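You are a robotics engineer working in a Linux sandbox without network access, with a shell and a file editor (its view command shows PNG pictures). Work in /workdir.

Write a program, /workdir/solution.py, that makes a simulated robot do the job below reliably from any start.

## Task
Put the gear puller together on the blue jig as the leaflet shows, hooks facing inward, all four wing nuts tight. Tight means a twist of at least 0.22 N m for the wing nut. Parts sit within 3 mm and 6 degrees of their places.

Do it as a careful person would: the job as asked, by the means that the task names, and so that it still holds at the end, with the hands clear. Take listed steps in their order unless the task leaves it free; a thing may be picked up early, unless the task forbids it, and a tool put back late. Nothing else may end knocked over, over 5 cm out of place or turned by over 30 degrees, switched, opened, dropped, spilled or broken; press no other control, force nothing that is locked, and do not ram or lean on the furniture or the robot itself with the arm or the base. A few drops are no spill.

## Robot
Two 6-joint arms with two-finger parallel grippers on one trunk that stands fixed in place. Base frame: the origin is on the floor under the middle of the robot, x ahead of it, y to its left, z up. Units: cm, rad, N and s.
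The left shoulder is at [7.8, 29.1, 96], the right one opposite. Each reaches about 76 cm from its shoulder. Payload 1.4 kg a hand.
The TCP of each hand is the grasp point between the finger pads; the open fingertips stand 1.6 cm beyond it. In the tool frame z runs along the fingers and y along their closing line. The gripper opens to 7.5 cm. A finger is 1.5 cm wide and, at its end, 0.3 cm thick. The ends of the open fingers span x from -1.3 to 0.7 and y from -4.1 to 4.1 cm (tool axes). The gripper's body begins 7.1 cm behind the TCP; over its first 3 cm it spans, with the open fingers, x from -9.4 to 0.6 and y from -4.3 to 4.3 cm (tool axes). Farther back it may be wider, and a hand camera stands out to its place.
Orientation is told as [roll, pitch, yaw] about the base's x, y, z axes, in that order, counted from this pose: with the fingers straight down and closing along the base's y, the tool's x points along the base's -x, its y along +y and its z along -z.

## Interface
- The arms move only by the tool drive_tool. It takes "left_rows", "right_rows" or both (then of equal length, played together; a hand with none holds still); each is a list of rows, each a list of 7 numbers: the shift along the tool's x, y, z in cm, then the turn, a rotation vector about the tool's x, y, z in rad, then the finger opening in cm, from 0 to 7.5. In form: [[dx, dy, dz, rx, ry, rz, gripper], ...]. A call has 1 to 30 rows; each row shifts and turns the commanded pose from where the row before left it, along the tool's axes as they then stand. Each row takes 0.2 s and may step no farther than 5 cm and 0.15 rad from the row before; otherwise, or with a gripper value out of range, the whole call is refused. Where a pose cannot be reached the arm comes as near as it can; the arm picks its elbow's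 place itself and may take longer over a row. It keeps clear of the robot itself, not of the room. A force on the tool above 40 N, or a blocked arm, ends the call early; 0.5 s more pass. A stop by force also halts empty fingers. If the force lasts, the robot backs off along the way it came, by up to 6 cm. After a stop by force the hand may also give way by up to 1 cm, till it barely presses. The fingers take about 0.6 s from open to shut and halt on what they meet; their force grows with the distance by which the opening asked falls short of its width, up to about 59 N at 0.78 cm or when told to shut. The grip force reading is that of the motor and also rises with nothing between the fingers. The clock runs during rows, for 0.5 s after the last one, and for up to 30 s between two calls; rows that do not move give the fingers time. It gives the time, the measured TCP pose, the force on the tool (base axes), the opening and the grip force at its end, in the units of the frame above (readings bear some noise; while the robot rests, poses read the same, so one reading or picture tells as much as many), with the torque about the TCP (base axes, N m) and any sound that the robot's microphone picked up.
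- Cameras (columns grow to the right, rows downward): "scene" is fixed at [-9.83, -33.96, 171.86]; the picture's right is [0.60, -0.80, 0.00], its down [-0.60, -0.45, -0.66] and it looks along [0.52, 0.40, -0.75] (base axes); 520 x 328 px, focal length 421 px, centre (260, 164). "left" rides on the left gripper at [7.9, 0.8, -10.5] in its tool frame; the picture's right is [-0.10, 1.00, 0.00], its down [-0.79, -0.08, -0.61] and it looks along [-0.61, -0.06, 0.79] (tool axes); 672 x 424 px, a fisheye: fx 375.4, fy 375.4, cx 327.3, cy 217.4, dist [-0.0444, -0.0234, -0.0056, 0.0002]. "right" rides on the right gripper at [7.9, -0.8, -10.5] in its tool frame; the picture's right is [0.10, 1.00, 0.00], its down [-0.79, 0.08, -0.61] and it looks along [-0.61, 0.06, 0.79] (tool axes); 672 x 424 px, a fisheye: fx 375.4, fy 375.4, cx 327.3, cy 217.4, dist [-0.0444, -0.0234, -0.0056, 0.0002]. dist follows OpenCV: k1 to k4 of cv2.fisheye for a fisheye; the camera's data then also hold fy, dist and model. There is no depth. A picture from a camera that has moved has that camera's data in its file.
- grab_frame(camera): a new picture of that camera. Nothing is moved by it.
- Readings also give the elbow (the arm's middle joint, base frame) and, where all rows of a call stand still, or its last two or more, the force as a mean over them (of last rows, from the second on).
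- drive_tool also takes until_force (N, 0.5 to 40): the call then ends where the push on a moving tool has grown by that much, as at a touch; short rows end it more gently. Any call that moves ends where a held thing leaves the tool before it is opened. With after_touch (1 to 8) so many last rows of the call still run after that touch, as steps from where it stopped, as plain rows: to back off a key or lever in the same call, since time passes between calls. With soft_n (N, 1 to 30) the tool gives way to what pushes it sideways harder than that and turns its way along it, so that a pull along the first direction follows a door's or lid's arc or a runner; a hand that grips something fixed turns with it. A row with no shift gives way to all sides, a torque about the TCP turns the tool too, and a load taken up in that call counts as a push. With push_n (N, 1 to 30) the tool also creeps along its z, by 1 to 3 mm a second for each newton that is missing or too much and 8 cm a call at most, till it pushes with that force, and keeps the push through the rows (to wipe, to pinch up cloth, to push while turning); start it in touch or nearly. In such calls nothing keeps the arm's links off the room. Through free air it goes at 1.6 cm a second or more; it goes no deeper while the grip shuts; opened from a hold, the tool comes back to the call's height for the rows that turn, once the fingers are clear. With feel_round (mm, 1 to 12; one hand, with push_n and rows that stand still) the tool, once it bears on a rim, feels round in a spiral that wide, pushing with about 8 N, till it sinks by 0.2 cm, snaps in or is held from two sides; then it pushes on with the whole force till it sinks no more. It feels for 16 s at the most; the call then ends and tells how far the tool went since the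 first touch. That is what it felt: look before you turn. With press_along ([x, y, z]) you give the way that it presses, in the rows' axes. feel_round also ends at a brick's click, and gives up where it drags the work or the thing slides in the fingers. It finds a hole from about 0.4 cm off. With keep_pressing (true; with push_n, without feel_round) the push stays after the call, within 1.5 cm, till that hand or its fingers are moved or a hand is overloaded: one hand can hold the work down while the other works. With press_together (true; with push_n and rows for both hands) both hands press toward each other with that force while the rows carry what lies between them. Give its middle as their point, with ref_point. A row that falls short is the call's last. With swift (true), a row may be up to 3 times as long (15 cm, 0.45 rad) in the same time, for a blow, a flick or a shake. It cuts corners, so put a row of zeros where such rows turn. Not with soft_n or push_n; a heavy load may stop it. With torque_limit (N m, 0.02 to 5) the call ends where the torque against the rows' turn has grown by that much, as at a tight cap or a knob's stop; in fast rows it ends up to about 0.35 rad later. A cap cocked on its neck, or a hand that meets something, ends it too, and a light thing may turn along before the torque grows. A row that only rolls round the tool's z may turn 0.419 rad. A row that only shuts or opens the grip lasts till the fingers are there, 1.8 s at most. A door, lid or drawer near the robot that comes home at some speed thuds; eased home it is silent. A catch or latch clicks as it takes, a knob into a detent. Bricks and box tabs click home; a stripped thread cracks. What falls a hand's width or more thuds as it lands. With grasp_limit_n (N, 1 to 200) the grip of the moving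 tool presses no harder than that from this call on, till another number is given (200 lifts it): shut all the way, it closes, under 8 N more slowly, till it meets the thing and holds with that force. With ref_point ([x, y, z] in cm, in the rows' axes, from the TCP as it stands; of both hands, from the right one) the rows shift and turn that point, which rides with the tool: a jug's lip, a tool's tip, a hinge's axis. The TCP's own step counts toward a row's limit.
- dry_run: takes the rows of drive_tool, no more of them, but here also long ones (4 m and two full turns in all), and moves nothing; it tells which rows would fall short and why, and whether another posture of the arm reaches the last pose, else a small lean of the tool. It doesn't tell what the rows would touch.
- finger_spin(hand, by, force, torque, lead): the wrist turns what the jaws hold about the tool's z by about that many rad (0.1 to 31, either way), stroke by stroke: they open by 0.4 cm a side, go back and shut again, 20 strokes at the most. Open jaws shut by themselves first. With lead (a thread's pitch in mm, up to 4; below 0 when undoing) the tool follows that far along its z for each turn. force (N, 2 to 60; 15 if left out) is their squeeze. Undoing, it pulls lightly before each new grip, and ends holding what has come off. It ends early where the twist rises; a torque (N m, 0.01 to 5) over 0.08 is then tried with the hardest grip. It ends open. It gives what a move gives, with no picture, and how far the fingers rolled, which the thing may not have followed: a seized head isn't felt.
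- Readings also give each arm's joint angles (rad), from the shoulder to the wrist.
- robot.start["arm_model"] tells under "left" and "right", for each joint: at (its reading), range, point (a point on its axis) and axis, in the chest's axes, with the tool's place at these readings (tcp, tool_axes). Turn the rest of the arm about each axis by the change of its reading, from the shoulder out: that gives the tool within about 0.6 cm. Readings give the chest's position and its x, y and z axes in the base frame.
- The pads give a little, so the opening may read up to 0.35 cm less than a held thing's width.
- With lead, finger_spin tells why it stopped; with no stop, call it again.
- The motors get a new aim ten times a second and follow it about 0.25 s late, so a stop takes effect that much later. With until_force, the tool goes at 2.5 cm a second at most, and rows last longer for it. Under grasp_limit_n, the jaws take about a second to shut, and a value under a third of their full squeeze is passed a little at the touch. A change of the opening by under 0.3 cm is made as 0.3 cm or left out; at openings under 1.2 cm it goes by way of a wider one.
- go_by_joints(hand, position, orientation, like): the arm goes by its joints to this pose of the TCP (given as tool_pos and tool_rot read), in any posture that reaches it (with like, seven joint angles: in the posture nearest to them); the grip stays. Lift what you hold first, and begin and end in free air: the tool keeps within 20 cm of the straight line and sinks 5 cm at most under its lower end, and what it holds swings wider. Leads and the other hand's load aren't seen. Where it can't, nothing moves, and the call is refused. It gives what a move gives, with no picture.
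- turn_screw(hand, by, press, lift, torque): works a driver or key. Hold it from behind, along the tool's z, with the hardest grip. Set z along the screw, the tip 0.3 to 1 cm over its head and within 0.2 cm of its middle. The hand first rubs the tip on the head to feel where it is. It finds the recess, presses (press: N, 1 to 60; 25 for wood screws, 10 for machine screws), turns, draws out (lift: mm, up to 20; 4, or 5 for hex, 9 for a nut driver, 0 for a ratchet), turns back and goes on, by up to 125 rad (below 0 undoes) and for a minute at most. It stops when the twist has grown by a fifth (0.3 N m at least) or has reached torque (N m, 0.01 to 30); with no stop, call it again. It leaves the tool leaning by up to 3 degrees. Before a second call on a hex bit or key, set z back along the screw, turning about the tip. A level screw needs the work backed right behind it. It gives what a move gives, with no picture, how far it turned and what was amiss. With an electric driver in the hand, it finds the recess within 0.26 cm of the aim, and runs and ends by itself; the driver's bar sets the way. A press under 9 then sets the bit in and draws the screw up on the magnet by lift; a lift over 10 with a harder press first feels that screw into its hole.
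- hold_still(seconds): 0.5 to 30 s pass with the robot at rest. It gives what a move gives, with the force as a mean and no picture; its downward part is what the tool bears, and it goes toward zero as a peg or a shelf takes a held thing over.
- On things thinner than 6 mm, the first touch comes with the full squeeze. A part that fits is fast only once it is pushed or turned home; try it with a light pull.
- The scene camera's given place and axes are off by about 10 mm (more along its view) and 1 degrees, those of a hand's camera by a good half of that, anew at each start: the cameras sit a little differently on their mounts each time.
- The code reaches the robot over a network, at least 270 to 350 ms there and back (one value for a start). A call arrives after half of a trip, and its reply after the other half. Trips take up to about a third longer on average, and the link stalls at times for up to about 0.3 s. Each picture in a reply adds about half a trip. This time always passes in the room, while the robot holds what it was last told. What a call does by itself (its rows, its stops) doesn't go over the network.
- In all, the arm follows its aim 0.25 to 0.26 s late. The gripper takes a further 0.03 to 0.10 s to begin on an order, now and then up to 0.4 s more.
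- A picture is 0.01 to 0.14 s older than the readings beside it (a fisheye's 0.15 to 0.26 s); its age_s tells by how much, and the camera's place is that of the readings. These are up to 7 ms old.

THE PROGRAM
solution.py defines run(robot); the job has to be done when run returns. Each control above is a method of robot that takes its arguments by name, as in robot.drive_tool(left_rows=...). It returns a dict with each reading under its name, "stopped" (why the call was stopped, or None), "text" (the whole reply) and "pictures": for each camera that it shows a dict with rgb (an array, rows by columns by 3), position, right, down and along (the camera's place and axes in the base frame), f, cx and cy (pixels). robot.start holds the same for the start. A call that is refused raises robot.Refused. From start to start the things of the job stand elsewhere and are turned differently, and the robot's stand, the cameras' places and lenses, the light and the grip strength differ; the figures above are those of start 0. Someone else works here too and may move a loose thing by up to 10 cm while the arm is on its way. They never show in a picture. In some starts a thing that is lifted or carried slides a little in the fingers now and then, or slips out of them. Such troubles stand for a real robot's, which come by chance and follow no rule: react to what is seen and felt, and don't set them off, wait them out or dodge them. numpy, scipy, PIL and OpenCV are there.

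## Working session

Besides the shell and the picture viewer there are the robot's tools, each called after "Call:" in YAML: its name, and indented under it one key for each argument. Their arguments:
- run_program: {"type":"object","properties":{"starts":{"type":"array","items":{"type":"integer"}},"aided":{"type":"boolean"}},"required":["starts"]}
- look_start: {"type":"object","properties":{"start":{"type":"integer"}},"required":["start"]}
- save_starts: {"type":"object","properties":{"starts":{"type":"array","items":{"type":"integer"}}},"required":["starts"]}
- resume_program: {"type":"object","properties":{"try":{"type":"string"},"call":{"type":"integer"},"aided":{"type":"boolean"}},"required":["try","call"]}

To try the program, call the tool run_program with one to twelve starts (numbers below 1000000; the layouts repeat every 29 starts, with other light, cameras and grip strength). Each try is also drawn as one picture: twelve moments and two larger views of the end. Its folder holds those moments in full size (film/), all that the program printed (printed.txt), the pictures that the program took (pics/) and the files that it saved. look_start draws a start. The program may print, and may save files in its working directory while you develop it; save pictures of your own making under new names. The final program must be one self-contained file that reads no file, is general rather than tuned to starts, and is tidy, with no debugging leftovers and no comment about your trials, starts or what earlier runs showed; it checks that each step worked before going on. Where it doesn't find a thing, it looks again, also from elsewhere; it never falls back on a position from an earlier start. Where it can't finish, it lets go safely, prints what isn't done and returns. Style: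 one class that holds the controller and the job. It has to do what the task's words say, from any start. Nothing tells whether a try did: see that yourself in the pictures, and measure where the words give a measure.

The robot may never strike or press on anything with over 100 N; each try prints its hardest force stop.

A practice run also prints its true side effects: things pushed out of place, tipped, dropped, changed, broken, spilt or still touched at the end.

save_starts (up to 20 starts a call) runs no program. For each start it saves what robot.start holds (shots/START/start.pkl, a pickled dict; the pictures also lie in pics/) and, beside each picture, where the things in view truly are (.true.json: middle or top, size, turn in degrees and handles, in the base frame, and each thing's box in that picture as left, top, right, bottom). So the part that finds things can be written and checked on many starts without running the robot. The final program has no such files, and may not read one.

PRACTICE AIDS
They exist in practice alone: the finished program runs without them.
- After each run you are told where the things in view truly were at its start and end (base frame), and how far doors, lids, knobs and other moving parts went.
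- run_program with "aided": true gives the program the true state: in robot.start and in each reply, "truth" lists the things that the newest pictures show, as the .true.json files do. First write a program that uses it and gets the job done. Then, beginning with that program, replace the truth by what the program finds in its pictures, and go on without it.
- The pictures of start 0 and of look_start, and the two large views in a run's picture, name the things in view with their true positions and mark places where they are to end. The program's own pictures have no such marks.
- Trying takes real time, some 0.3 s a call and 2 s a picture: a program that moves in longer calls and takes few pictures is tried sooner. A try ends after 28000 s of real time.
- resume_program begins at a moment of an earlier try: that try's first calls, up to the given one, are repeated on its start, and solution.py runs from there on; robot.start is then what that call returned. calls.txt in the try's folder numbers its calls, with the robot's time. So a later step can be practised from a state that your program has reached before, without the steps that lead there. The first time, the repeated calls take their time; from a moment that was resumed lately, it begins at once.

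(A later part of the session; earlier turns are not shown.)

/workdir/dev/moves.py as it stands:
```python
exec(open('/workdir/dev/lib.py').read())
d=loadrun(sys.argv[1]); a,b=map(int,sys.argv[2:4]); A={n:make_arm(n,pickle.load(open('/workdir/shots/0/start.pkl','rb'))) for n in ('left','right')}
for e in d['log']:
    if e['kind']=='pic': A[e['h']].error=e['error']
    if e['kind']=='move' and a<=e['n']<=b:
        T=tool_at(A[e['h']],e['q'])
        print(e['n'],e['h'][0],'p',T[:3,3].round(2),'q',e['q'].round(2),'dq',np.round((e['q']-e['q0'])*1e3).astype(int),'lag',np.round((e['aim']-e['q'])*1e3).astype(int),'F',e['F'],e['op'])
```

Call:
run_program:
  starts: [133,136,137,139,142,144,117,138,140,120,141,143]

```text
start 133: the program ran to its end; ended at 2039 s after 951 calls; force stops 0; side effects: none; picture: runs/036_start133/film.png
truly, at the start (base frame, cm): puller yoke middle [49.9, 20.8, 76.6], turned -40.0 degrees; puller jaw middle [27.1, 27.4, 75.5], turned -174.0 degrees; puller jaw middle [34.3, 28.2, 75.5], turned 6.0 degrees; link bolt middle [20.7, -36.3, 76.0], turned -86.0 degrees; puller link middle [48.4, -28.3, 75.9], turned 0.0 degrees; brass washer middle [32.8, -28.3, 75.8], turned -90.0 degrees; link bolt middle [46.9, -5.6, 77.0], turned 88.0 degrees; puller link middle [48.4, -34.1, 75.9], turned 0.0 degrees; brass washer middle [32.8, -34.1, 75.8], turned -90.0 degrees; link bolt middle [40.0, -33.6, 76.9], turned 160.0 degrees; puller link middle [48.4, -39.9, 75.9], turned 0.0 degrees; brass washer middle [32.8, -39.9, 75.8], turned -90.0 degrees; link bolt middle [37.0, -23.0, 76.0], turned 34.0 degrees; puller link middle [48.4, -45.7, 75.9], turned 0.0 degrees; brass washer middle [32.8, -45.7, 75.8], turned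 -90.0 degrees; wing nut middle [24.3, 4.4, 75.1], turned 76.0 degrees
truly, at the end (base frame, cm): puller yoke middle [41.9, -2.0, 77.4], turned 0.0 degrees; puller jaw middle [34.7, -9.8, 77.4], turned 179.0 degrees; puller jaw middle [49.2, -9.8, 77.4], turned 0.0 degrees; link bolt middle [34.2, -4.9, 77.6], turned -65.0 degrees; puller link middle [47.9, -1.9, 76.5], turned -58.0 degrees; brass washer middle [49.8, -4.9, 78.6], turned -27.0 degrees; link bolt middle [49.8, -4.9, 77.6], turned 115.0 degrees; puller link middle [36.0, -2.0, 76.5], turned 57.0 degrees; brass washer middle [46.0, 1.0, 78.6], turned 136.0 degrees; link bolt middle [38.0, 1.0, 77.6], turned -125.0 degrees; puller link middle [47.9, -2.0, 78.2], turned -57.0 degrees; brass washer middle [38.0, 1.0, 78.6], turned 28.0 degrees; link bolt middle [46.0, 1.0, 77.6], turned -5.0 degrees; puller link middle [36.1, -1.9, 78.2], turned 57.0 degrees; brass washer middle [34.2, -4.9, 78.6], turned 47.0 degrees; wing nut middle [46.0, 1.0, 79.8], turned -146.0 degrees

start 136: the program ran to its end; ended at 2572 s after 1186 calls; force stops 0; side effects: none; picture: runs/036_start136/film.png
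truly, at the start (base frame, cm): puller yoke middle [57.6, 60.9, 75.6], turned 14.0 degrees; puller jaw middle [28.1, 62.5, 75.5], turned 173.0 degrees; puller jaw middle [35.7, 47.3, 75.6], turned -7.0 degrees; link bolt middle [51.3, -6.2, 76.0], turned -169.0 degrees; puller link middle [43.4, 1.7, 75.9], turned 0.0 degrees; brass washer middle [27.8, 1.7, 75.8], turned -90.0 degrees; link bolt middle [44.6, 16.8, 77.0], turned 3.0 degrees; puller link middle [43.4, -4.1, 75.9], turned 0.0 degrees; brass washer middle [27.8, -4.1, 75.8], turned -90.0 degrees; link bolt middle [21.9, 9.7, 76.0], turned -163.0 degrees; puller link middle [43.4, -9.9, 75.9], turned 0.0 degrees; brass washer middle [27.8, -9.9, 75.8], turned -90.0 degrees; link bolt middle [39.6, -24.8, 76.0], turned -113.0 degrees; puller link middle [43.4, -15.7, 75.9], turned 0.0 degrees; brass washer middle [27.8, -15.7, 75.8], turned -90.0 degrees; wing nut middle [32.5, 16.7, 76.1], turned -91.0 degrees
truly, at the end (base frame, cm): puller yoke middle [37.0, 28.0, 77.4], turned 0.0 degrees; puller jaw middle [29.7, 20.2, 77.4], turned 179.0 degrees; puller jaw middle [44.2, 20.2, 77.4], turned 0.0 degrees; link bolt middle [33.0, 31.0, 77.6], turned 115.0 degrees; puller link middle [42.9, 28.1, 76.5], turned -58.0 degrees; brass washer middle [44.8, 25.1, 78.6], turned -14.0 degrees; link bolt middle [44.8, 25.1, 77.6], turned 55.0 degrees; puller link middle [31.1, 28.0, 76.5], turned 57.0 degrees; brass washer middle [41.0, 31.0, 78.6], turned -1.0 degrees; link bolt middle [41.0, 31.0, 77.6], turned -125.0 degrees; puller link middle [42.9, 28.0, 78.2], turned -57.0 degrees; brass washer middle [33.0, 31.0, 78.6], turned -1.0 degrees; link bolt middle [29.2, 25.1, 77.6], turned -125.0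 degrees; puller link middle [31.1, 28.1, 78.2], turned 57.0 degrees; brass washer middle [29.2, 25.1, 78.6], turned -150.0 degrees; wing nut middle [33.0, 31.0, 79.8], turned -55.0 degrees

start 137: the program ran to its end; ended at 2466 s after 1097 calls; force stops 0; side effects: none; picture: runs/036_start137/film.png
truly, at the start (base frame, cm): puller yoke middle [54.6, 69.4, 76.6], turned 153.0 degrees; puller jaw middle [31.8, 66.4, 75.5], turned 166.0 degrees; puller jaw middle [38.9, 64.6, 75.5], turned -14.0 degrees; link bolt middle [56.4, 35.3, 76.0], turned 170.0 degrees; puller link middle [48.4, 6.7, 75.9], turned 0.0 degrees; brass washer middle [32.8, 6.7, 75.8], turned -90.0 degrees; link bolt middle [42.2, -23.8, 76.0], turned 129.0 degrees; puller link middle [48.4, 0.9, 75.9], turned 0.0 degrees; brass washer middle [32.8, 0.9, 75.8], turned -90.0 degrees; link bolt middle [27.2, 17.3, 76.0], turned -80.0 degrees; puller link middle [48.4, -4.9, 75.9], turned 0.0 degrees; brass washer middle [32.8, -4.9, 75.8], turned -90.0 degrees; link bolt middle [60.0, -12.7, 76.0], turned 126.0 degrees; puller link middle [48.4, -10.7, 75.9], turned 0.0 degrees; brass washer middle [32.8, -10.7, 75.8], turned -90.0 degrees; wing nut middle [20.1, -12.0, 75.1], turned -118.0 degrees
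truly, at the end (base frame, cm): puller yoke middle [41.9, 33.0, 77.4], turned 0.0 degrees; puller jaw middle [34.7, 25.2, 77.4], turned 179.0 degrees; puller jaw middle [49.1, 25.3, 77.4], turned -1.0 degrees; link bolt middle [49.8, 30.1, 77.6], turned 175.0 degrees; puller link middle [47.9, 33.1, 76.5], turned -58.0 degrees; brass washer middle [49.8, 30.1, 78.6], turned 3.0 degrees; link bolt middle [34.2, 30.1, 77.6], turned 115.0 degrees; puller link middle [36.1, 33.0, 76.5], turned 57.0 degrees; brass washer middle [46.0, 36.0, 78.6], turned 13.0 degrees; link bolt middle [46.0, 36.0, 77.6], turned -65.0 degrees; puller link middle [47.9, 33.0, 78.2], turned -57.0 degrees; brass washer middle [38.0, 36.0, 78.6], turned 15.0 degrees; link bolt middle [38.0, 36.0, 77.6], turned -65.0 degrees; puller link middle [36.1, 33.1, 78.2], turned 57.0 degrees; brass washer middle [34.2, 30.1, 78.6], turned -1.0 degrees; wing nut middle [34.2, 30.1, 79.8], turned 40.0 degrees

start 139: the program ran to its end; ended at 2468 s after 1155 calls; force stops 0; side effects: none; picture: runs/036_start139/film.png
truly, at the start (base frame, cm): puller yoke middle [53.9, 63.0, 76.6], turned 139.0 degrees; puller jaw middle [27.7, 52.3, 75.5], turned -179.0 degrees; puller jaw middle [25.8, 33.2, 75.1], turned 23.0 degrees; link bolt middle [37.6, 18.0, 77.0], turned -143.0 degrees; puller link middle [48.4, -3.3, 75.9], turned 0.0 degrees; brass washer middle [32.8, -3.3, 75.8], turned -90.0 degrees; link bolt middle [23.8, 17.6, 76.0], turned -6.0 degrees; puller link middle [48.4, -9.1, 75.9], turned 0.0 degrees; brass washer middle [32.8, -9.1, 75.8], turned -90.0 degrees; link bolt middle [26.8, 9.4, 76.0], turned 134.0 degrees; puller link middle [48.4, -14.9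, 75.9], turned 0.0 degrees; brass washer middle [32.8, -14.9, 75.8], turned -90.0 degrees; link bolt middle [24.4, -30.0, 76.0], turned -113.0 degrees; puller link middle [48.4, -20.7, 75.9], turned 0.0 degrees; brass washer middle [32.8, -20.7, 75.8], turned -90.0 degrees; wing nut middle [20.1, -20.8, 75.1], turned -115.0 degrees
truly, at the end (base frame, cm): puller yoke middle [42.0, 23.0, 77.4], turned -1.0 degrees; puller jaw middle [34.8, 15.2, 77.4], turned 180.0 degrees; puller jaw middle [49.1, 15.2, 77.4], turned -1.0 degrees; link bolt middle [49.8, 20.1, 77.6], turned -125.0 degrees; puller link middle [47.9, 23.1, 76.5], turned -57.0 degrees; brass washer middle [49.8, 20.1, 78.6], turned -16.0 degrees; link bolt middle [46.0, 26.0, 77.6], turned -5.0 degrees; puller link middle [36.1, 23.1, 76.5], turned 57.0 degrees; brass washer middle [46.0, 26.0, 78.6], turned -3.0 degrees; link bolt middle [38.0, 26.0, 77.6], turned 175.0 degrees; puller link middle [47.9, 23.0, 78.2], turned -57.0 degrees; brass washer middle [38.0, 26.0, 78.6], turned -31.0 degrees; link bolt middle [34.2, 20.1, 77.6], turned 175.0 degrees; puller link middle [36.1, 23.0, 78.2], turned 57.0 degrees; brass washer middle [34.2, 20.1, 78.6], turned -121.0 degrees; wing nut middle [38.0, 26.0, 79.8], turned -42.0 degrees

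start 142: the program ran to its end; ended at 2551 s after 1206 calls; force stops 0; side effects: none; picture: runs/036_start142/film.png
truly, at the start (base frame, cm): puller yoke middle [57.0, 41.5, 76.6], turned -144.0 degrees; puller jaw middle [33.8, 38.4, 75.5], turned -165.0 degrees; puller jaw middle [40.9, 40.2, 75.5], turned 15.0 degrees; link bolt middle [60.8, -11.4, 76.0], turned 136.0 degrees; puller link middle [53.4, -18.3, 75.9], turned 0.0 degrees; brass washer middle [37.8, -18.3, 75.8], turned -90.0 degrees; link bolt middle [56.9, 1.9, 77.0], turned 174.0 degrees; puller link middle [53.4, -24.1, 75.9], turned 0.0 degrees; brass washer middle [37.8, -24.1, 75.8], turned -90.0 degrees; link bolt middle [26.0, -24.2, 76.0], turned -97.0 degrees; puller link middle [53.4, -29.9, 75.9], turned 0.0 degrees; brass washer middle [37.8, -29.9, 75.8], turned -90.0 degrees; link bolt middle [26.1, -45.0, 76.0], turned -178.0 degrees; puller link middle [53.4, -35.7, 75.9], turned 0.0 degrees; brass washer middle [37.8, -35.7, 75.8], turned -90.0 degrees; wing nut middle [38.6, -48.8, 75.1], turned -10.0 degrees
truly, at the end (base frame, cm): puller yoke middle [47.0, 8.0, 77.4], turned 0.0 degrees; puller jaw middle [39.8, 0.3, 77.4], turned -180.0 degrees; puller jaw middle [54.2, 0.3, 77.4], turned 0.0 degrees; puller link middle [41.0, 8.0, 76.5], turned 57.0 degrees; brass washer middle [54.8, 5.1, 78.6], turned -47.0 degrees; link bolt middle [54.8, 5.1, 77.6], turned 176.0 degrees; puller link middle [41.1, 8.0, 78.2], turned 57.0 degrees; brass washer middle [51.0, 11.0, 78.6], turned -62.0 degrees; link bolt middle [43.0, 11.0, 77.6], turned -64.0 degrees; puller link middle [52.9, 8.1, 76.5], turned 122.0 degrees; brass washer middle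 [43.0, 11.0, 78.6], turned -121.0 degrees; link bolt middle [39.2, 5.1, 77.6], turned -5.0 degrees; puller link middle [52.9, 8.1, 78.2], turned 123.0 degrees; brass washer middle [39.2, 5.1, 78.6], turned 44.0 degrees; wing nut middle [51.0, 11.0, 79.8], turned -112.0 degrees; wing nut middle [39.2, 5.1, 79.8], turned 172.0 degrees

start 144: the program ran to its end; ended at 2487 s after 1193 calls; force stops 0; side effects: none; picture: runs/036_start144/film.png
truly, at the start (base frame, cm): puller yoke middle [55.9, 16.7, 77.1], turned -87.0 degrees; puller jaw middle [30.1, 37.9, 75.5], turned 176.0 degrees; puller jaw middle [37.4, 37.4, 75.5], turned -4.0 degrees; link bolt middle [63.1, -3.7, 76.0], turned 72.0 degrees; puller link middle [53.4, -18.3, 75.9], turned 0.0 degrees; brass washer middle [37.8, -18.3, 75.8], turned -90.0 degrees; puller link middle [53.4, -24.1, 75.9], turned 0.0 degrees; brass washer middle [37.8, -24.1, 75.8], turned -90.0 degrees; link bolt middle [31.5, -31.3, 76.9], turned -47.0 degrees; puller link middle [53.4, -29.9, 75.9], turned 0.0 degrees; brass washer middle [37.8, -29.9, 75.8], turned -90.0 degrees; link bolt middle [67.6, -39.5, 76.0], turned 148.0 degrees; puller link middle [53.4, -35.7, 75.9], turned 0.0 degrees; brass washer middle [37.8, -35.7, 75.8], turned -90.0 degrees; wing nut middle [28.2, -0.5, 75.1], turned 125.0 degrees; wing nut middle [34.4, -9.8, 75.1], turned 92.0 degrees
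truly, at the end (base frame, cm): puller yoke middle [47.0, 7.9, 77.4], turned 0.0 degrees; puller jaw middle [39.8, 0.3, 77.4], turned -180.0 degrees; puller jaw middle [54.2, 0.2, 77.4], turned -1.0 degrees; link bolt middle [51.0, 11.0, 77.6], turned 55.0 degrees; puller link middle [41.1, 8.0, 76.5], turned 57.0 degrees; brass washer middle [54.9, 5.1, 78.6], turned -32.0 degrees; link bolt middle [54.8, 5.1, 77.6], turned 55.0 degrees; puller link middle [52.9, 8.0, 78.2], turned 123.0 degrees; brass washer middle [51.0, 11.0, 78.6], turned -75.0 degrees; link bolt middle [43.0, 11.0, 77.6], turned -125.0 degrees; puller link middle [41.1, 8.0, 78.2], turned 57.0 degrees; brass washer middle [43.0, 11.0, 78.6], turned -119.0 degrees; puller link middle [52.9, 8.0, 76.5], turned 122.0 degrees; wing nut middle [51.0, 11.0, 79.8], turned -84.0 degrees; wing nut middle [43.0, 11.0, 79.8], turned -71.0 degrees; wing nut middle [54.8, 5.1, 79.8], turned -110.0 degrees

start 117: the program ran to its end; ended at 2657 s after 1274 calls; force stops 0; side effects: none; picture: runs/036_start117/film.png
truly, at the start (base frame, cm): puller yoke middle [53.3, 19.6, 75.8], turned 3.0 degrees; puller jaw middle [33.1, 37.1, 75.5], turned 180.0 degrees; puller jaw middle [49.1, 37.2, 75.5], turned -116.0 degrees; link bolt middle [46.4, -6.8, 77.0], turned 171.0 degrees; puller link middle [53.4, -18.3, 75.9], turned 0.0 degrees; brass washer middle [37.8, -18.3, 75.8], turned -90.0 degrees; link bolt middle [52.1, -45.7, 76.0], turned -8.0 degrees; puller link middle [53.4, -24.1, 75.9], turned 0.0 degrees; brass washer middle [37.8, -24.1, 75.8], turned -90.0 degrees; link bolt middle [36.6, 12.8, 77.0], turned 129.0 degrees; puller link middle [53.4, -29.9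, 75.9], turned 0.0 degrees; brass washer middle [37.8, -29.9, 75.8], turned -90.0 degrees; link bolt middle [26.5, -22.8, 76.0], turned 65.0 degrees; puller link middle [53.4, -35.7, 75.9], turned 0.0 degrees; brass washer middle [37.8, -35.7, 75.8], turned -90.0 degrees; wing nut middle [24.1, -36.9, 75.1], turned 7.0 degrees
truly, at the end (base frame, cm): puller yoke middle [47.0, 8.0, 77.4], turned 0.0 degrees; puller jaw middle [39.8, 0.2, 77.4], turned 180.0 degrees; puller jaw middle [54.2, 0.2, 77.4], turned 0.0 degrees; link bolt middle [54.8, 5.1, 77.6], turned 176.0 degrees; puller link middle [41.1, 8.0, 76.5], turned 57.0 degrees; brass washer middle [54.7, 5.1, 78.6], turned -37.0 degrees; link bolt middle [39.2, 5.1, 77.6], turned 55.0 degrees; puller link middle [52.9, 8.0, 78.2], turned 122.0 degrees; brass washer middle [51.0, 11.0, 78.6], turned -78.0 degrees; puller link middle [41.1, 8.0, 78.2], turned 57.0 degrees; brass washer middle [43.0, 11.0, 78.6], turned -122.0 degrees; link bolt middle [43.0, 11.0, 77.6], turned 115.0 degrees; puller link middle [52.9, 8.0, 76.5], turned 122.0 degrees; brass washer middle [39.2, 5.1, 78.6], turned 44.0 degrees; wing nut middle [39.2, 5.1, 79.8], turned 174.0 degrees; wing nut middle [43.0, 11.0, 79.8], turned -38.0 degrees

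start 138: the program ran to its end; ended at 2423 s after 1160 calls; force stops 0; side effects: none; picture: runs/036_start138/film.png
truly, at the start (base frame, cm): puller yoke middle [54.0, 40.2, 76.6], turned 84.0 degrees; puller jaw middle [28.5, 31.0, 75.5], turned 177.0 degrees; puller jaw middle [51.4, 6.0, 75.6], turned 75.0 degrees; link bolt middle [54.3, -2.1, 76.0], turned 137.0 degrees; puller link middle [48.4, -28.3, 75.9], turned 0.0 degrees; brass washer middle [32.8, -28.3, 75.8], turned -90.0 degrees; link bolt middle [45.3, -22.7, 76.0], turned -176.0 degrees; puller link middle [48.4, -34.1, 75.9], turned 0.0 degrees; brass washer middle [32.8, -34.1, 75.8], turned -90.0 degrees; link bolt middle [25.3, -21.8, 76.0], turned 66.0 degrees; puller link middle [48.4, -39.9, 75.9], turned 0.0 degrees; brass washer middle [32.8, -39.9, 75.8], turned -90.0 degrees; link bolt middle [29.2, -51.9, 76.0], turned 13.0 degrees; puller link middle [48.4, -45.7, 75.9], turned 0.0 degrees; brass washer middle [32.8, -45.7, 75.8], turned -90.0 degrees; wing nut middle [22.2, -44.9, 75.1], turned 51.0 degrees
truly, at the end (base frame, cm): puller yoke middle [42.0, -2.0, 77.4], turned 0.0 degrees; puller jaw middle [34.8, -9.8, 77.4], turned -179.0 degrees; puller jaw middle [49.1, -9.8, 77.4], turned -1.0 degrees; puller link middle [47.9, -1.9, 76.5], turned -57.0 degrees; puller link middle [36.0, -2.0, 76.5], turned 57.0 degrees; puller link middle [47.9, -2.0, 78.2], turned -56.0 degrees; puller link middle [36.0, -1.9, 78.2], turned 57.0 degrees; wing nut middle [22.2, -44.9, 75.1], turned 51.0 degrees; wing nut middle [49.8, -4.9, 79.8], turned 129.0 degrees; wing nut middle [33.6, -58.3, 75.1], turned 92.0 degrees; small parts board middle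 [39.0, -37.0, 74.8], turned -90.0 degrees; yoke board middle [39.4, 30.2, 75.1], turned -93.0 degrees; orange banded deep socket middle [26.5, 88.5, 77.9], turned -74.0 degrees
Not finished, because no way was found to bring a nut to its place. Still to be fitted: nut, nut, nut.

start 140: the program ran to its end; ended at 2672 s after 1309 calls; force stops 0; side effects: none; picture: runs/036_start140/film.png
truly, at the start (base frame, cm): puller yoke middle [54.9, 38.4, 76.7], turned -32.0 degrees; puller jaw middle [33.0, 40.2, 75.5], turned -176.0 degrees; puller jaw middle [41.6, 14.2, 75.6], turned -47.0 degrees; link bolt middle [47.0, -2.7, 77.0], turned 96.0 degrees; puller link middle [53.4, -18.3, 75.9], turned 0.0 degrees; brass washer middle [37.8, -18.3, 75.8], turned -90.0 degrees; link bolt middle [24.9, -40.9, 76.0], turned 19.0 degrees; puller link middle [53.4, -24.1, 75.9], turned 0.0 degrees; brass washer middle [37.8, -24.1, 75.8], turned -90.0 degrees; link bolt middle [29.8, -19.8, 76.9], turned -149.0 degrees; puller link middle [53.4, -29.9, 75.9], turned 0.0 degrees; brass washer middle [37.8, -29.9, 75.8], turned -90.0 degrees; link bolt middle [31.0, -26.6, 76.9], turned 151.0 degrees; puller link middle [53.4, -35.7, 75.9], turned 0.0 degrees; brass washer middle [37.8, -35.7, 75.8], turned -90.0 degrees; wing nut middle [27.5, 6.6, 75.1], turned 168.0 degrees
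truly, at the end (base frame, cm): puller yoke middle [46.9, 8.0, 77.4], turned -1.0 degrees; puller jaw middle [39.7, 0.2, 77.4], turned 179.0 degrees; puller jaw middle [54.2, 0.2, 77.4], turned 0.0 degrees; link bolt middle [54.8, 5.1, 77.6], turned 116.0 degrees; puller link middle [41.1, 8.0, 76.5], turned 57.0 degrees; brass washer middle [54.8, 5.1, 78.6], turned 171.0 degrees; link bolt middle [39.2, 5.1, 77.6], turned -5.0 degrees; puller link middle [41.1, 8.0, 78.2], turned 58.0 degrees; brass washer middle [51.0, 11.0, 78.6], turned -39.0 degrees; link bolt middle [51.0, 11.0, 77.6], turned -125.0 degrees; puller link middle [52.9, 8.1, 76.5], turned 122.0 degrees; brass washer middle [43.0, 11.0, 78.6], turned 40.0 degrees; link bolt middle [43.0, 11.0, 77.6], turned 55.0 degrees; puller link middle [52.9, 8.0, 78.2], turned 123.0 degrees; brass washer middle [39.2, 5.1, 78.6], turned 43.0 degrees; wing nut middle [43.0, 11.0, 79.8], turned -83.0 degrees

start 120: the program ran to its end; ended at 2449 s after 1181 calls; force stops 0; side effects: none; picture: runs/036_start120/film.png
truly, at the start (base frame, cm): puller yoke middle [58.6, 60.7, 76.6], turned -161.0 degrees; puller jaw middle [36.3, 60.1, 75.5], turned -172.0 degrees; puller jaw middle [47.2, 32.7, 75.6], turned -48.0 degrees; link bolt middle [33.4, 12.4, 74.7], turned 95.0 degrees; puller link middle [53.4, 1.7, 75.9], turned 0.0 degrees; brass washer middle [37.8, 1.7, 75.8], turned -90.0 degrees; puller link middle [53.4, -4.1, 75.9], turned 0.0 degrees; brass washer middle [37.8, -4.1, 75.8], turned -90.0 degrees; link bolt middle [27.1, 16.0, 76.0], turned -36.0 degrees; puller link middle [53.4, -9.9, 75.9], turned 0.0 degrees; brass washer middle [37.8, -9.9, 75.8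], turned -90.0 degrees; link bolt middle [64.7, -22.6, 76.0], turned -176.0 degrees; puller link middle [53.4, -15.7, 75.9], turned 0.0 degrees; brass washer middle [37.8, -15.7, 75.8], turned -90.0 degrees; wing nut middle [56.4, -28.3, 75.1], turned -74.0 degrees; wing nut middle [32.6, -11.2, 76.0], turned 171.0 degrees
truly, at the end (base frame, cm): puller yoke middle [46.9, 28.0, 77.4], turned -1.0 degrees; puller jaw middle [39.7, 20.3, 77.4], turned 179.0 degrees; puller jaw middle [54.1, 20.2, 77.4], turned 0.0 degrees; link bolt middle [39.2, 25.1, 77.6], turned 175.0 degrees; puller link middle [52.9, 28.1, 76.5], turned -58.0 degrees; brass washer middle [54.8, 25.1, 78.6], turned 28.0 degrees; link bolt middle [43.0, 31.0, 77.6], turned -125.0 degrees; puller link middle [41.0, 28.0, 76.5], turned 57.0 degrees; brass washer middle [51.0, 31.0, 78.6], turned -1.0 degrees; link bolt middle [54.8, 25.1, 77.6], turned 55.0 degrees; puller link middle [52.9, 28.0, 78.2], turned -57.0 degrees; brass washer middle [43.0, 31.0, 78.6], turned -15.0 degrees; link bolt middle [51.0, 31.0, 77.6], turned 175.0 degrees; puller link middle [41.1, 28.1, 78.2], turned -123.0 degrees; brass washer middle [39.2, 25.1, 78.6], turned 29.0 degrees; wing nut middle [39.2, 25.1, 79.8], turned -67.0 degrees

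start 141: the program ran to its end; ended at 2711 s after 1311 calls; force stops 0; side effects: none; picture: runs/036_start141/film.png
truly, at the start (base frame, cm): puller yoke middle [66.5, 35.3, 76.6], turned 170.0 degrees; puller jaw middle [44.1, 24.2, 75.5], turned -180.0 degrees; puller jaw middle [60.0, 0.6, 75.6], turned 4.0 degrees; link bolt middle [60.4, -57.3, 74.7], turned -93.0 degrees; puller link middle [58.4, -33.3, 75.9], turned 0.0 degrees; brass washer middle [42.8, -33.3, 75.8], turned -90.0 degrees; link bolt middle [32.6, -22.0, 76.0], turned -98.0 degrees; puller link middle [58.4, -39.1, 75.9], turned 0.0 degrees; brass washer middle [42.8, -39.1, 75.8], turned -90.0 degrees; link bolt middle [34.0, -59.2, 76.0], turned -148.0 degrees; puller link middle [58.4, -44.9, 75.9], turned 0.0 degrees; brass washer middle [42.8, -44.9, 75.8], turned -90.0 degrees; link bolt middle [49.5, -14.3, 77.0], turned -88.0 degrees; puller link middle [58.4, -50.7, 75.9], turned 0.0 degrees; brass washer middle [42.8, -50.7, 75.8], turned -90.0 degrees; wing nut middle [37.1, -7.8, 75.1], turned 0.0 degrees
truly, at the end (base frame, cm): puller yoke middle [51.9, -7.0, 77.4], turned -1.0 degrees; puller jaw middle [44.8, -14.7, 77.4], turned -180.0 degrees; puller jaw middle [59.3, -14.8, 77.4], turned 1.0 degrees; link bolt middle [44.2, -9.9, 77.6], turned -65.0 degrees; puller link middle [57.9, -7.0, 76.5], turned 122.0 degrees; brass washer middle [48.0, -4.0, 78.6], turned 13.0 degrees; link bolt middle [56.0, -4.0, 77.6], turned 176.0 degrees; puller link middle [46.1, -7.0, 76.5], turned 56.0 degrees; brass washer middle [44.2, -9.9, 78.6], turned 30.0 degrees; link bolt middle [48.0, -4.0, 77.6], turned -65.0 degrees; puller link middle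 [46.1, -7.0, 78.2], turned 57.0 degrees; brass washer middle [56.0, -4.1, 78.6], turned 33.0 degrees; link bolt middle [59.8, -9.9, 77.6], turned -64.0 degrees; puller link middle [57.9, -7.0, 78.2], turned 123.0 degrees; brass washer middle [59.9, -9.9, 78.6], turned 17.0 degrees; wing nut middle [59.8, -9.9, 79.8], turned 100.0 degrees

start 143: the program ran to its end; ended at 2521 s after 1230 calls; force stops 0; side effects: none; picture: runs/036_start143/film.png
truly, at the start (base frame, cm): puller yoke middle [64.0, 46.7, 76.6], turned 85.0 degrees; puller jaw middle [37.9, 45.9, 75.5], turned -174.0 degrees; puller jaw middle [27.5, 34.2, 74.6], turned -3.0 degrees; link bolt middle [30.3, 18.0, 76.0], turned -170.0 degrees; puller link middle [58.2, -8.3, 75.9], turned 1.0 degrees; brass washer middle [42.6, -8.6, 75.8], turned -89.0 degrees; link bolt middle [52.8, 13.6, 77.0], turned 114.0 degrees; puller link middle [58.3, -14.1, 75.9], turned 1.0 degrees; brass washer middle [42.7, -14.4, 75.8], turned -89.0 degrees; link bolt middle [49.2, -2.0, 76.0], turned -28.0 degrees; puller link middle [58.4, -19.9, 75.9], turned 1.0 degrees; brass washer middle [42.8, -20.1, 75.8], turned -89.0 degrees; link bolt middle [63.9, 16.5, 76.0], turned 96.0 degrees; puller link middle [58.5, -25.7, 75.9], turned 1.0 degrees; brass washer middle [42.9, -25.9, 75.8], turned -89.0 degrees; wing nut middle [31.8, 4.0, 75.1], turned -5.0 degrees
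truly, at the end (base frame, cm): puller yoke middle [46.9, 18.0, 77.4], turned -1.0 degrees; puller jaw middle [39.8, 10.3, 77.4], turned 180.0 degrees; puller jaw middle [54.2, 10.2, 77.4], turned 0.0 degrees; link bolt middle [43.0, 21.0, 77.6], turned 175.0 degrees; brass washer middle [54.9, 15.1, 78.6], turned 14.0 degrees; puller link middle [41.0, 18.0, 78.2], turned 57.0 degrees; brass washer middle [51.0, 20.9, 78.6], turned -59.0 degrees; link bolt middle [39.2, 15.1, 77.6], turned -5.0 degrees; puller link middle [52.9, 18.0, 78.2], turned 123.0 degrees; brass washer middle [43.0, 21.0, 78.6], turned -63.0 degrees; puller link middle [52.9, 18.1, 76.5], turned 123.0 degrees; brass washer middle [39.2, 15.1, 78.6], turned -123.0 degrees; wing nut middle [54.8, 15.1, 79.8], turned 113.0 degrees; wing nut middle [43.0, 21.0, 79.8], turned 110.0 degrees; wing nut middle [39.2, 15.1, 79.8], turned 140.0 degrees; wing nut middle [51.0, 21.0, 79.8], turned 53.0 degrees
```

```bash
cd /workdir; grep -E '^part' runs/036_start138/log.txt; sed -n '/######## seat 15/,$p' runs/036_start138/log.txt | grep -vE 'identify|review| jig |slot|swung|shut|twisted| nut 0' | cut -c1-170; for r in runs/036_*; do echo "== $r"; grep -E '!!|END' $r/log.txt | grep -v 'torque grew' | cut -c1-130; done
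```

```text
part link [ 47.9 -29.8  75.6] up 1.00 merit 0.71
part link [ 47.8 -35.6  75.6] up 1.00 merit 0.72
part link [ 47.6 -41.4  75.6] up 1.00 merit 0.77
part link [ 47.4 -47.3  75.6] up 1.00 merit 0.73
part washer [ 32.3 -29.2  75.6] up 1.00 merit 0.73
part washer [ 32.1 -35.   75.6] up 1.00 merit 0.68
part washer [ 31.9 -40.8  75.6] up 1.00 merit 0.74
part washer [ 31.7 -46.7  75.6] up 1.00 merit 0.61
part yoke [53.1 39.  76.5] up 1.00 merit 0.73
part jaw [29.9 35.2 75.4] up -1.00 merit 0.86
part jaw [47.7  6.4 75.5] up 1.00 merit 0.76
part nut [ 37.5 -40.9  74.8] up 1.00 merit 0.73
part nut [ 69.2 -44.1  74. ] up 1.00 merit 0.66
part bolt [54.7 -3.8 74.1] up 1.00 merit 0.64
part bolt [ 44.9 -24.   73.9] up 1.00 merit 0.69
part nut [ 19.9 -39.6  74. ] up 1.00 merit 0.74
part bolt [ 25.  -22.4  74. ] up 1.00 merit 0.61
part bolt [ 27.8 -52.7  74. ] up 1.00 merit 0.61
part nut [ 21.1 -45.5  73.9] up 1.00 merit 0.64
######## seat 15 nut t 969.9 cpu 128 real 20.1
522 === move nut nut right True 0.62 [37.5, -40.9, 74.9] 15.00 1.88 969.90
531 reach [  0.4  -0.8   0.9 |  0.6  -0.1  -0.0]
540 aimed [ -0.3   1.3  14.7 | -0.3   0.3   0.3]
541 tap [  0.5   1.3   6.9 | -0.7   0.5   0.3]
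542 tap [  0.7   1.4   7.0 | -0.7   0.4   0.2]
543 tap [  0.6   1.6   6.7 | -0.7   0.4   0.2]
544 tap [  0.9   1.0   6.6 | -0.7   0.4   0.1]
547 wobble 0.11
551 stroke 0 right 12 1.88 0.80 15.00
560 stroke 1 right 12 1.88 0.80 15.00
569 stroke 2 right 12 1.88 0.80 15.00
579 stroke 3 right 12 1.88 0.80 15.00
587 stroke 4 right 12 1.88 0.80 15.00
598 stroke 5 right 12 1.88 0.80 15.00
607 stroke 6 right 12 1.88 0.80 15.00
615 stroke 7 right 12 1.88 0.80 15.00
625 stroke 8 right 12 1.88 0.80 15.00
635 stroke 9 right 12 1.88 0.80 15.00
644 stroke 10 right 12 1.88 0.80 15.00
652 proof [-0.11, 0.08, 0.41] 0.10
653 proof [-0.14, 0.09, 0.44] 0.10
654 proof [-0.15, 0.17, 0.51] 0.10
STATE s16 658
######## seat 16 nut t 1292.3 cpu 133 real 28.1
658 === move nut nut right True 5.83 [69.2, -44.1, 74.0] 45.00 4.28 1292.30
669 reach [ -0.6  -0.4   2.3 | -1.2  -1.2   0.5]
678 aimed [ -0.3   1.0  13.3 | -0.4   0.0   0.4]
679 tap [  1.7   1.3  10.6 | -0.9  -0.2   0.0]
680 tap [  1.6   0.2  10.3 | -1.0  -0.1  -0.0]
681 tap [ -0.6  -0.7  10.6 | -1.1   0.6  -0.0]
684 wobble 0.43
688 !! trouble a nut is not on its bolt
776 !! trouble no way was found to bring a nut to its place
948 === move nut nut right False 8.42 [19.9, -39.6, 74.0] -25.00 4.28 1955.70
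955 reach [  1.1   0.9  -0.0 | -0.1  -0.0  -0.2]
1091 !! trouble no way was found to bring a nut to its place
1157 !! trouble no way was found to bring a nut to its place
END 2422.7 cpu 458.902470654 real 50.0
== runs/036_start117
417 !! trouble a link was missed
781 !! trouble a nut was missed
END 2657.0 cpu 154.096514198 real 60.4
== runs/036_start120
END 2449.1 cpu 172.135613966 real 57.6
== runs/036_start133
284 !! trouble a jaw is not on its seat
452 !! trouble a nut is not where it was
END 2039.3 cpu 110.71838605 real 51.0
== runs/036_start136
143 !! trouble a nut is not where it was
!! 422 drive_tool stopped in row 8 (left hand): the arm was blocked; the commanded pose is now the measured one []
END 2572.2 cpu 181.175354395 real 61.4
== runs/036_start137
156 !! trouble a bolt is not where it was
!! 333 drive_tool stopped in row 8 (left hand): the arm was blocked; the commanded pose is now the measured one []
934 !! trouble a nut is not where it was
954 !! trouble a nut is not where it was
END 2465.6 cpu 232.508568755 real 61.0
== runs/036_start138
688 !! trouble a nut is not on its bolt
776 !! trouble no way was found to bring a nut to its place
1091 !! trouble no way was found to bring a nut to its place
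1157 !! trouble no way was found to bring a nut to its place
END 2422.7 cpu 458.902470654 real 50.0
== runs/036_start139
200 !! trouble a bolt is not on its seat
931 !! trouble no way was found to bring a nut to its place
983 !! trouble no way was found to bring a nut to its place
END 2468.2 cpu 192.401435185 real 57.1
== runs/036_start140
764 !! trouble a nut is not on its bolt
944 !! trouble a nut was missed
1018 !! trouble a nut is not on its bolt
!! 1020 drive_tool stopped in row 21 (left hand): the arm was blocked; the commanded pose is now the measured one []
END 2671.9 cpu 138.208857648 real 62.4
== runs/036_start141
!! 240 drive_tool stopped in row 7 (right hand): the held thing left the tool; the commanded pose is now the measured one []
241 !! trouble a bolt slipped
!! 320 drive_tool stopped in row 6 (left hand): the held thing left the tool; the commanded pose is now the measured one []
321 !! trouble a link slipped
569 !! trouble a washer is not on its seat
END 2710.6 cpu 153.437819829 real 62.0
== runs/036_start142
553 !! trouble a nut is not where it was
END 2550.9 cpu 152.624990903 real 60.3
== runs/036_start143
!! 412 drive_tool stopped in row 7 (left hand): the held thing left the tool; the commanded pose is now the measured one []
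413 !! trouble a link slipped
!! 455 drive_tool stopped in row 6 (right hand): the held thing left the tool; the commanded pose is now the measured one []
456 !! trouble a link slipped
END 2520.8 cpu 141.287136164 real 58.5
== runs/036_start144
638 !! trouble a washer is not on its seat
END 2486.6 cpu 128.99641262 real 56.9
```

View /workdir/runs/036_start138/film.png

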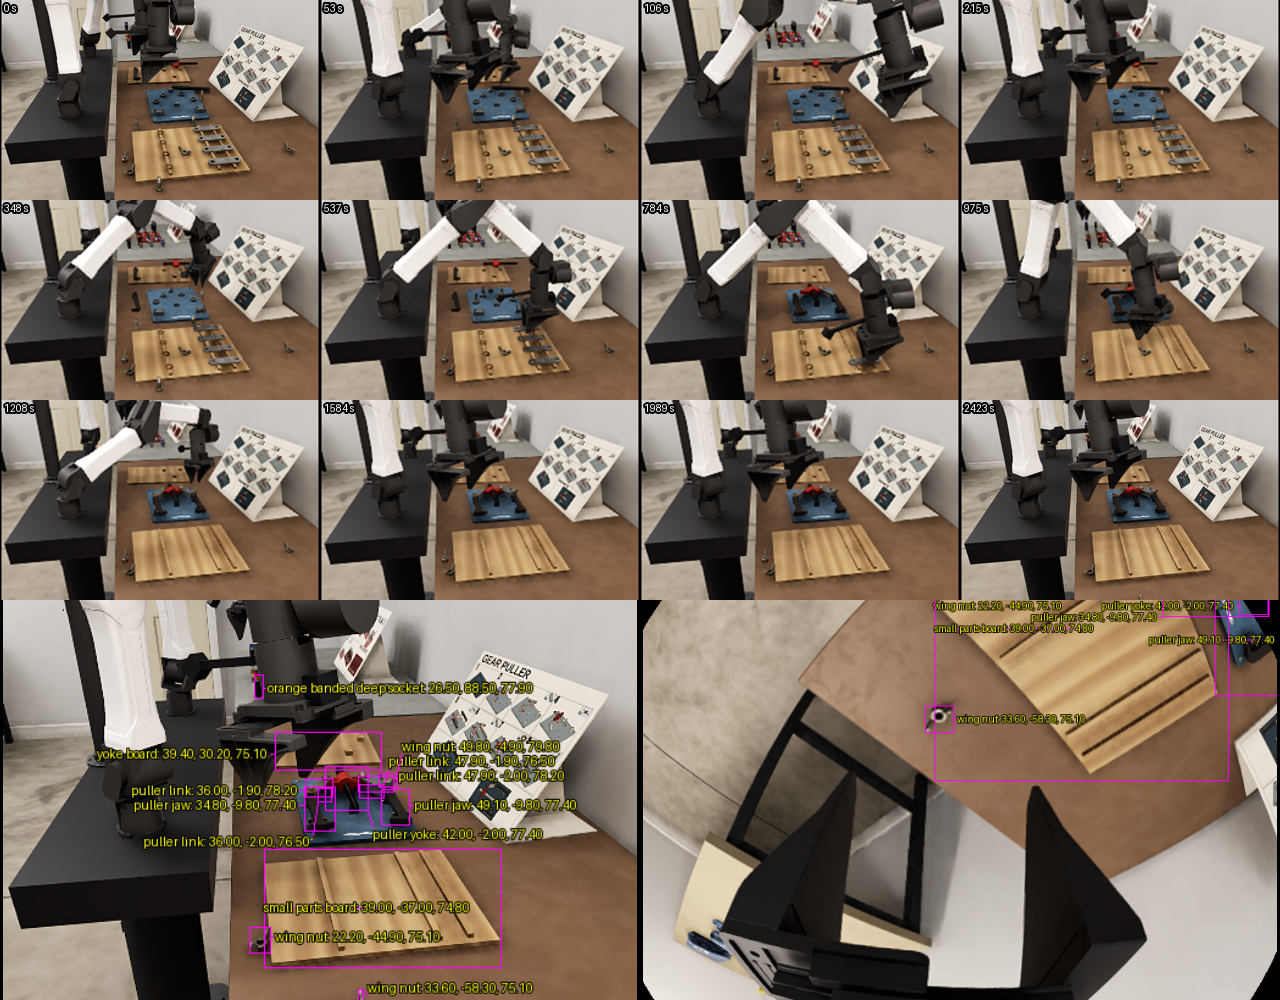

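```bash
cd /workdir; awk '$1>=658 && $1<=790' runs/036_start138/log.txt | grep -vE 'review|slot' | cut -c1-200 | head -70; python3 dev/moves.py 036_start138 676 690; python3 dev/pic.py 036_start138:671,675,688,692,695,698 260 2 all
```

```text
658 === move nut nut right True 5.83 [69.2, -44.1, 74.0] 45.00 4.28 1292.30
661 refit nut 0.59 [  0.3   3.4   0.4 |  0.0  -0.1   2.0]
669 reach [ -0.6  -0.4   2.3 | -1.2  -1.2   0.5]
670 shut 4.28 4.25 52.40
672 held nut 0.64 [ -0.2  -2.6   2.1 | -8.3  -1.1   0.6] 4.25
677 held nut 0.71 [ -0.0  -0.2  -0.2 | -2.0   0.3   0.1] 4.25
677 jig 0.63 [ -0.1  -0.7   0.8]
678 aimed [ -0.3   1.0  13.3 | -0.4   0.0   0.4]
679 tap [  1.7   1.3  10.6 | -0.9  -0.2   0.0]
680 tap [  1.6   0.2  10.3 | -1.0  -0.1  -0.0]
681 tap [ -0.6  -0.7  10.6 | -1.1   0.6  -0.0]
682 twisted [  4.9  12.0   0.1 |  3.0   6.4 -148.9]
684 wobble 0.43
688 jig 0.67 [ -0.1   0.1   1.8]
688 nut 0.34 [ -0.4  -0.4   1.8 | -0.0  -0.4 120.7] off [ 14.0   6.3   2.0 |  6.4  -0.2 -105.0]
688 !! trouble a nut is not on its bolt
696 jig 0.70 [  0.0   0.0   1.8]
696 jig 0.71 [ -0.1   1.6   0.8]
696 jig 0.75 [  0.6   1.5   0.4]
696 nut 0.23 [ -0.1  -0.2  -1.2 | -0.0  -0.1 138.3] off [ -0.0  -0.4  -3.1 |  0.2   0.1  17.7]
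702 identify [46.   2.2] ['nut* t108 m0.31 r0.21', 'nut* t104 m0.38 r0.33']
702 identify [30.  -7.8] []
702 identify [48.4 21.4] []
702 identify [ 43.6 -26.6] []
702 identify [33.6 -9.4] []
702 identify [ 47.2 -26.6] []
702 identify [ 39.2 -21.8] []
702 identify [ 38.8 -20.6] []
702 identify [44.8 30.6] []
702 identify [ 46.  -27.8] []
702 identify [53.2 30.2] []
702 identify [ 42.4 -22.2] []
702 identify [35.2 -2.6] []
702 identify [44.   0.6] ['nut t0 m0.19 r0.12', 'nut t0 m0.32 r0.29']
702 identify [ 52.4 -33.8] []
702 identify [ 45.2 -21.4] []
702 identify [31.6 -9. ] []
702 identify [ 53.2 -35.4] []
702 identify [45.6 15.4] []
702 identify [ 46.  -20.2] []
702 identify [ 48.4 -25. ] []
702 identify [52.8 -2.2] []
702 identify [33.6 37.4] []
702 identify [ 52.4 -30.6] []
702 identify [30. 17.] []
702 identify [33.2 39.8] []
702 identify [53.2  7. ] []
702 identify [34.8 -5. ] []
702 identify [50. 15.] []
702 identify [50.4 16.2] []
702 identify [ 52.4 -25.4] []
702 identify [31.2  2.2] []
702 identify [31.6  5.4] []
702 identify [48.4 15.4] []
702 identify [33.2 42.6] []
702 identify [20.8 29. ] []
702 identify [52.8 14.6] []
702 identify [39.6 16.2] []
702 identify [34.  16.6] []
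702 identify [52.4 15.8] []
702 identify [37.2  8.2] []
702 identify [41.6 -0.2] []
702 identify [40.  3.] []
702 identify [34.8  9. ] []
702 identify [22.  27.8] []
708 identify [46.   2.2] ['nut* t102 m0.28 r0.15', 'nut* t103 m0.40 r0.37']
708 identify [30.  -7.8] []
708 identify [ 43.6 -26.6] []
708 identify [ 47.2 -26.6] []
708 identify [ 45.6 -27.4] []
676 r p [46.7  -0.84 82.66] q [ 0.45  0.86  1.35  0.64  0.65 -1.28] dq [  2  28  35 -68  -2   0] lag [  1  27   3 -14 -14  -2] F [0.6, -0.3, 1.7] 4.25
678 r p [46.67 -1.02 82.26] q [ 0.44  0.88  1.35  0.64  0.61 -1.3 ] dq [-12  16   2  -3 -37 -19] lag [ -8  27 -10   4 -30 -22] F [-3.1, 0.1, 1.2] 4.25
679 r p [46.81 -0.98 81.92] q [ 0.44  0.88  1.35  0.63  0.63 -1.29] dq [  4   5   0 -12  16  12] lag [-1 45  3 16 25 -4] F [-1.4, -1.1, 5.0] 4.25
680 r p [46.75 -1.01 81.89] q [ 0.44  0.88  1.35  0.63  0.63 -1.29] dq [ 0  1 -1  5  2 -2] lag [ 1 44  3 12 29 -1] F [-4.6, -1.1, 5.2] 4.25
681 r p [46.59 -1.09 81.92] q [ 0.44  0.89  1.35  0.64  0.63 -1.29] dq [-1  0 -2 12 -4  0] lag [ 0 45  4  1 29 -2] F [-4.6, -1.9, 5.8] 4.25
682 r p [46.39  0.96 80.9 ] q [0.91 1.13 0.89 1.16 2.52 1.73] dq [ 474  244 -461  518 1891 3018] lag [  1  43 -21  92 -34  11] F [-2.0, -5.0, 0.6] 4.25
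683 r p [46.74  0.92 81.29] q [0.91 1.13 0.87 1.17 2.53 1.74] dq [ -2   3 -15   9  15  11] lag [  1 -11   7 -10  45 -14] F [-0.2, 2.2, -0.1] 4.25
684 r p [46.49  1.19 81.05] q [0.91 1.13 0.88 1.16 2.51 1.73] dq [  1  -3   5  -7 -24  -4] lag [  0  -8   3  -2 -40 -10] F [0.7, 2.8, 0.9] 4.25
685 r p [46.49  1.15 81.05] q [0.91 1.13 0.88 1.17 2.51 1.74] dq [ 0  2 -2  4  2  2] lag [ 0 -6 -5 -3  1 -3] F [-0.5, -1.3, 0.1] 5.54
686 r p [46.48  1.09 84.21] q [0.91 1.11 0.8  1.28 2.51 1.73] dq [ -1 -25 -78 110   0  -2] lag [  0 -48  -4   6   0  -4] F [-0.4, -0.2, -2.3] 5.54
689 r p [46.52  1.15 84.2 ] q [0.91 1.11 0.8  1.27 2.51 1.74] dq [ 0  1  1 -5  0  2] lag [ 0 -4 -7  5  0 -3] F [2.4, 4.5, -0.2] 6.34
690 r p [46.54  1.06 84.78] q [0.91 1.1  0.78 1.3  2.51 1.73] dq [ -2  -1 -21  25   0  -2] lag [  2 -42 -14  15   0  -1] F [-0.1, -0.2, -2.8] 6.34
```

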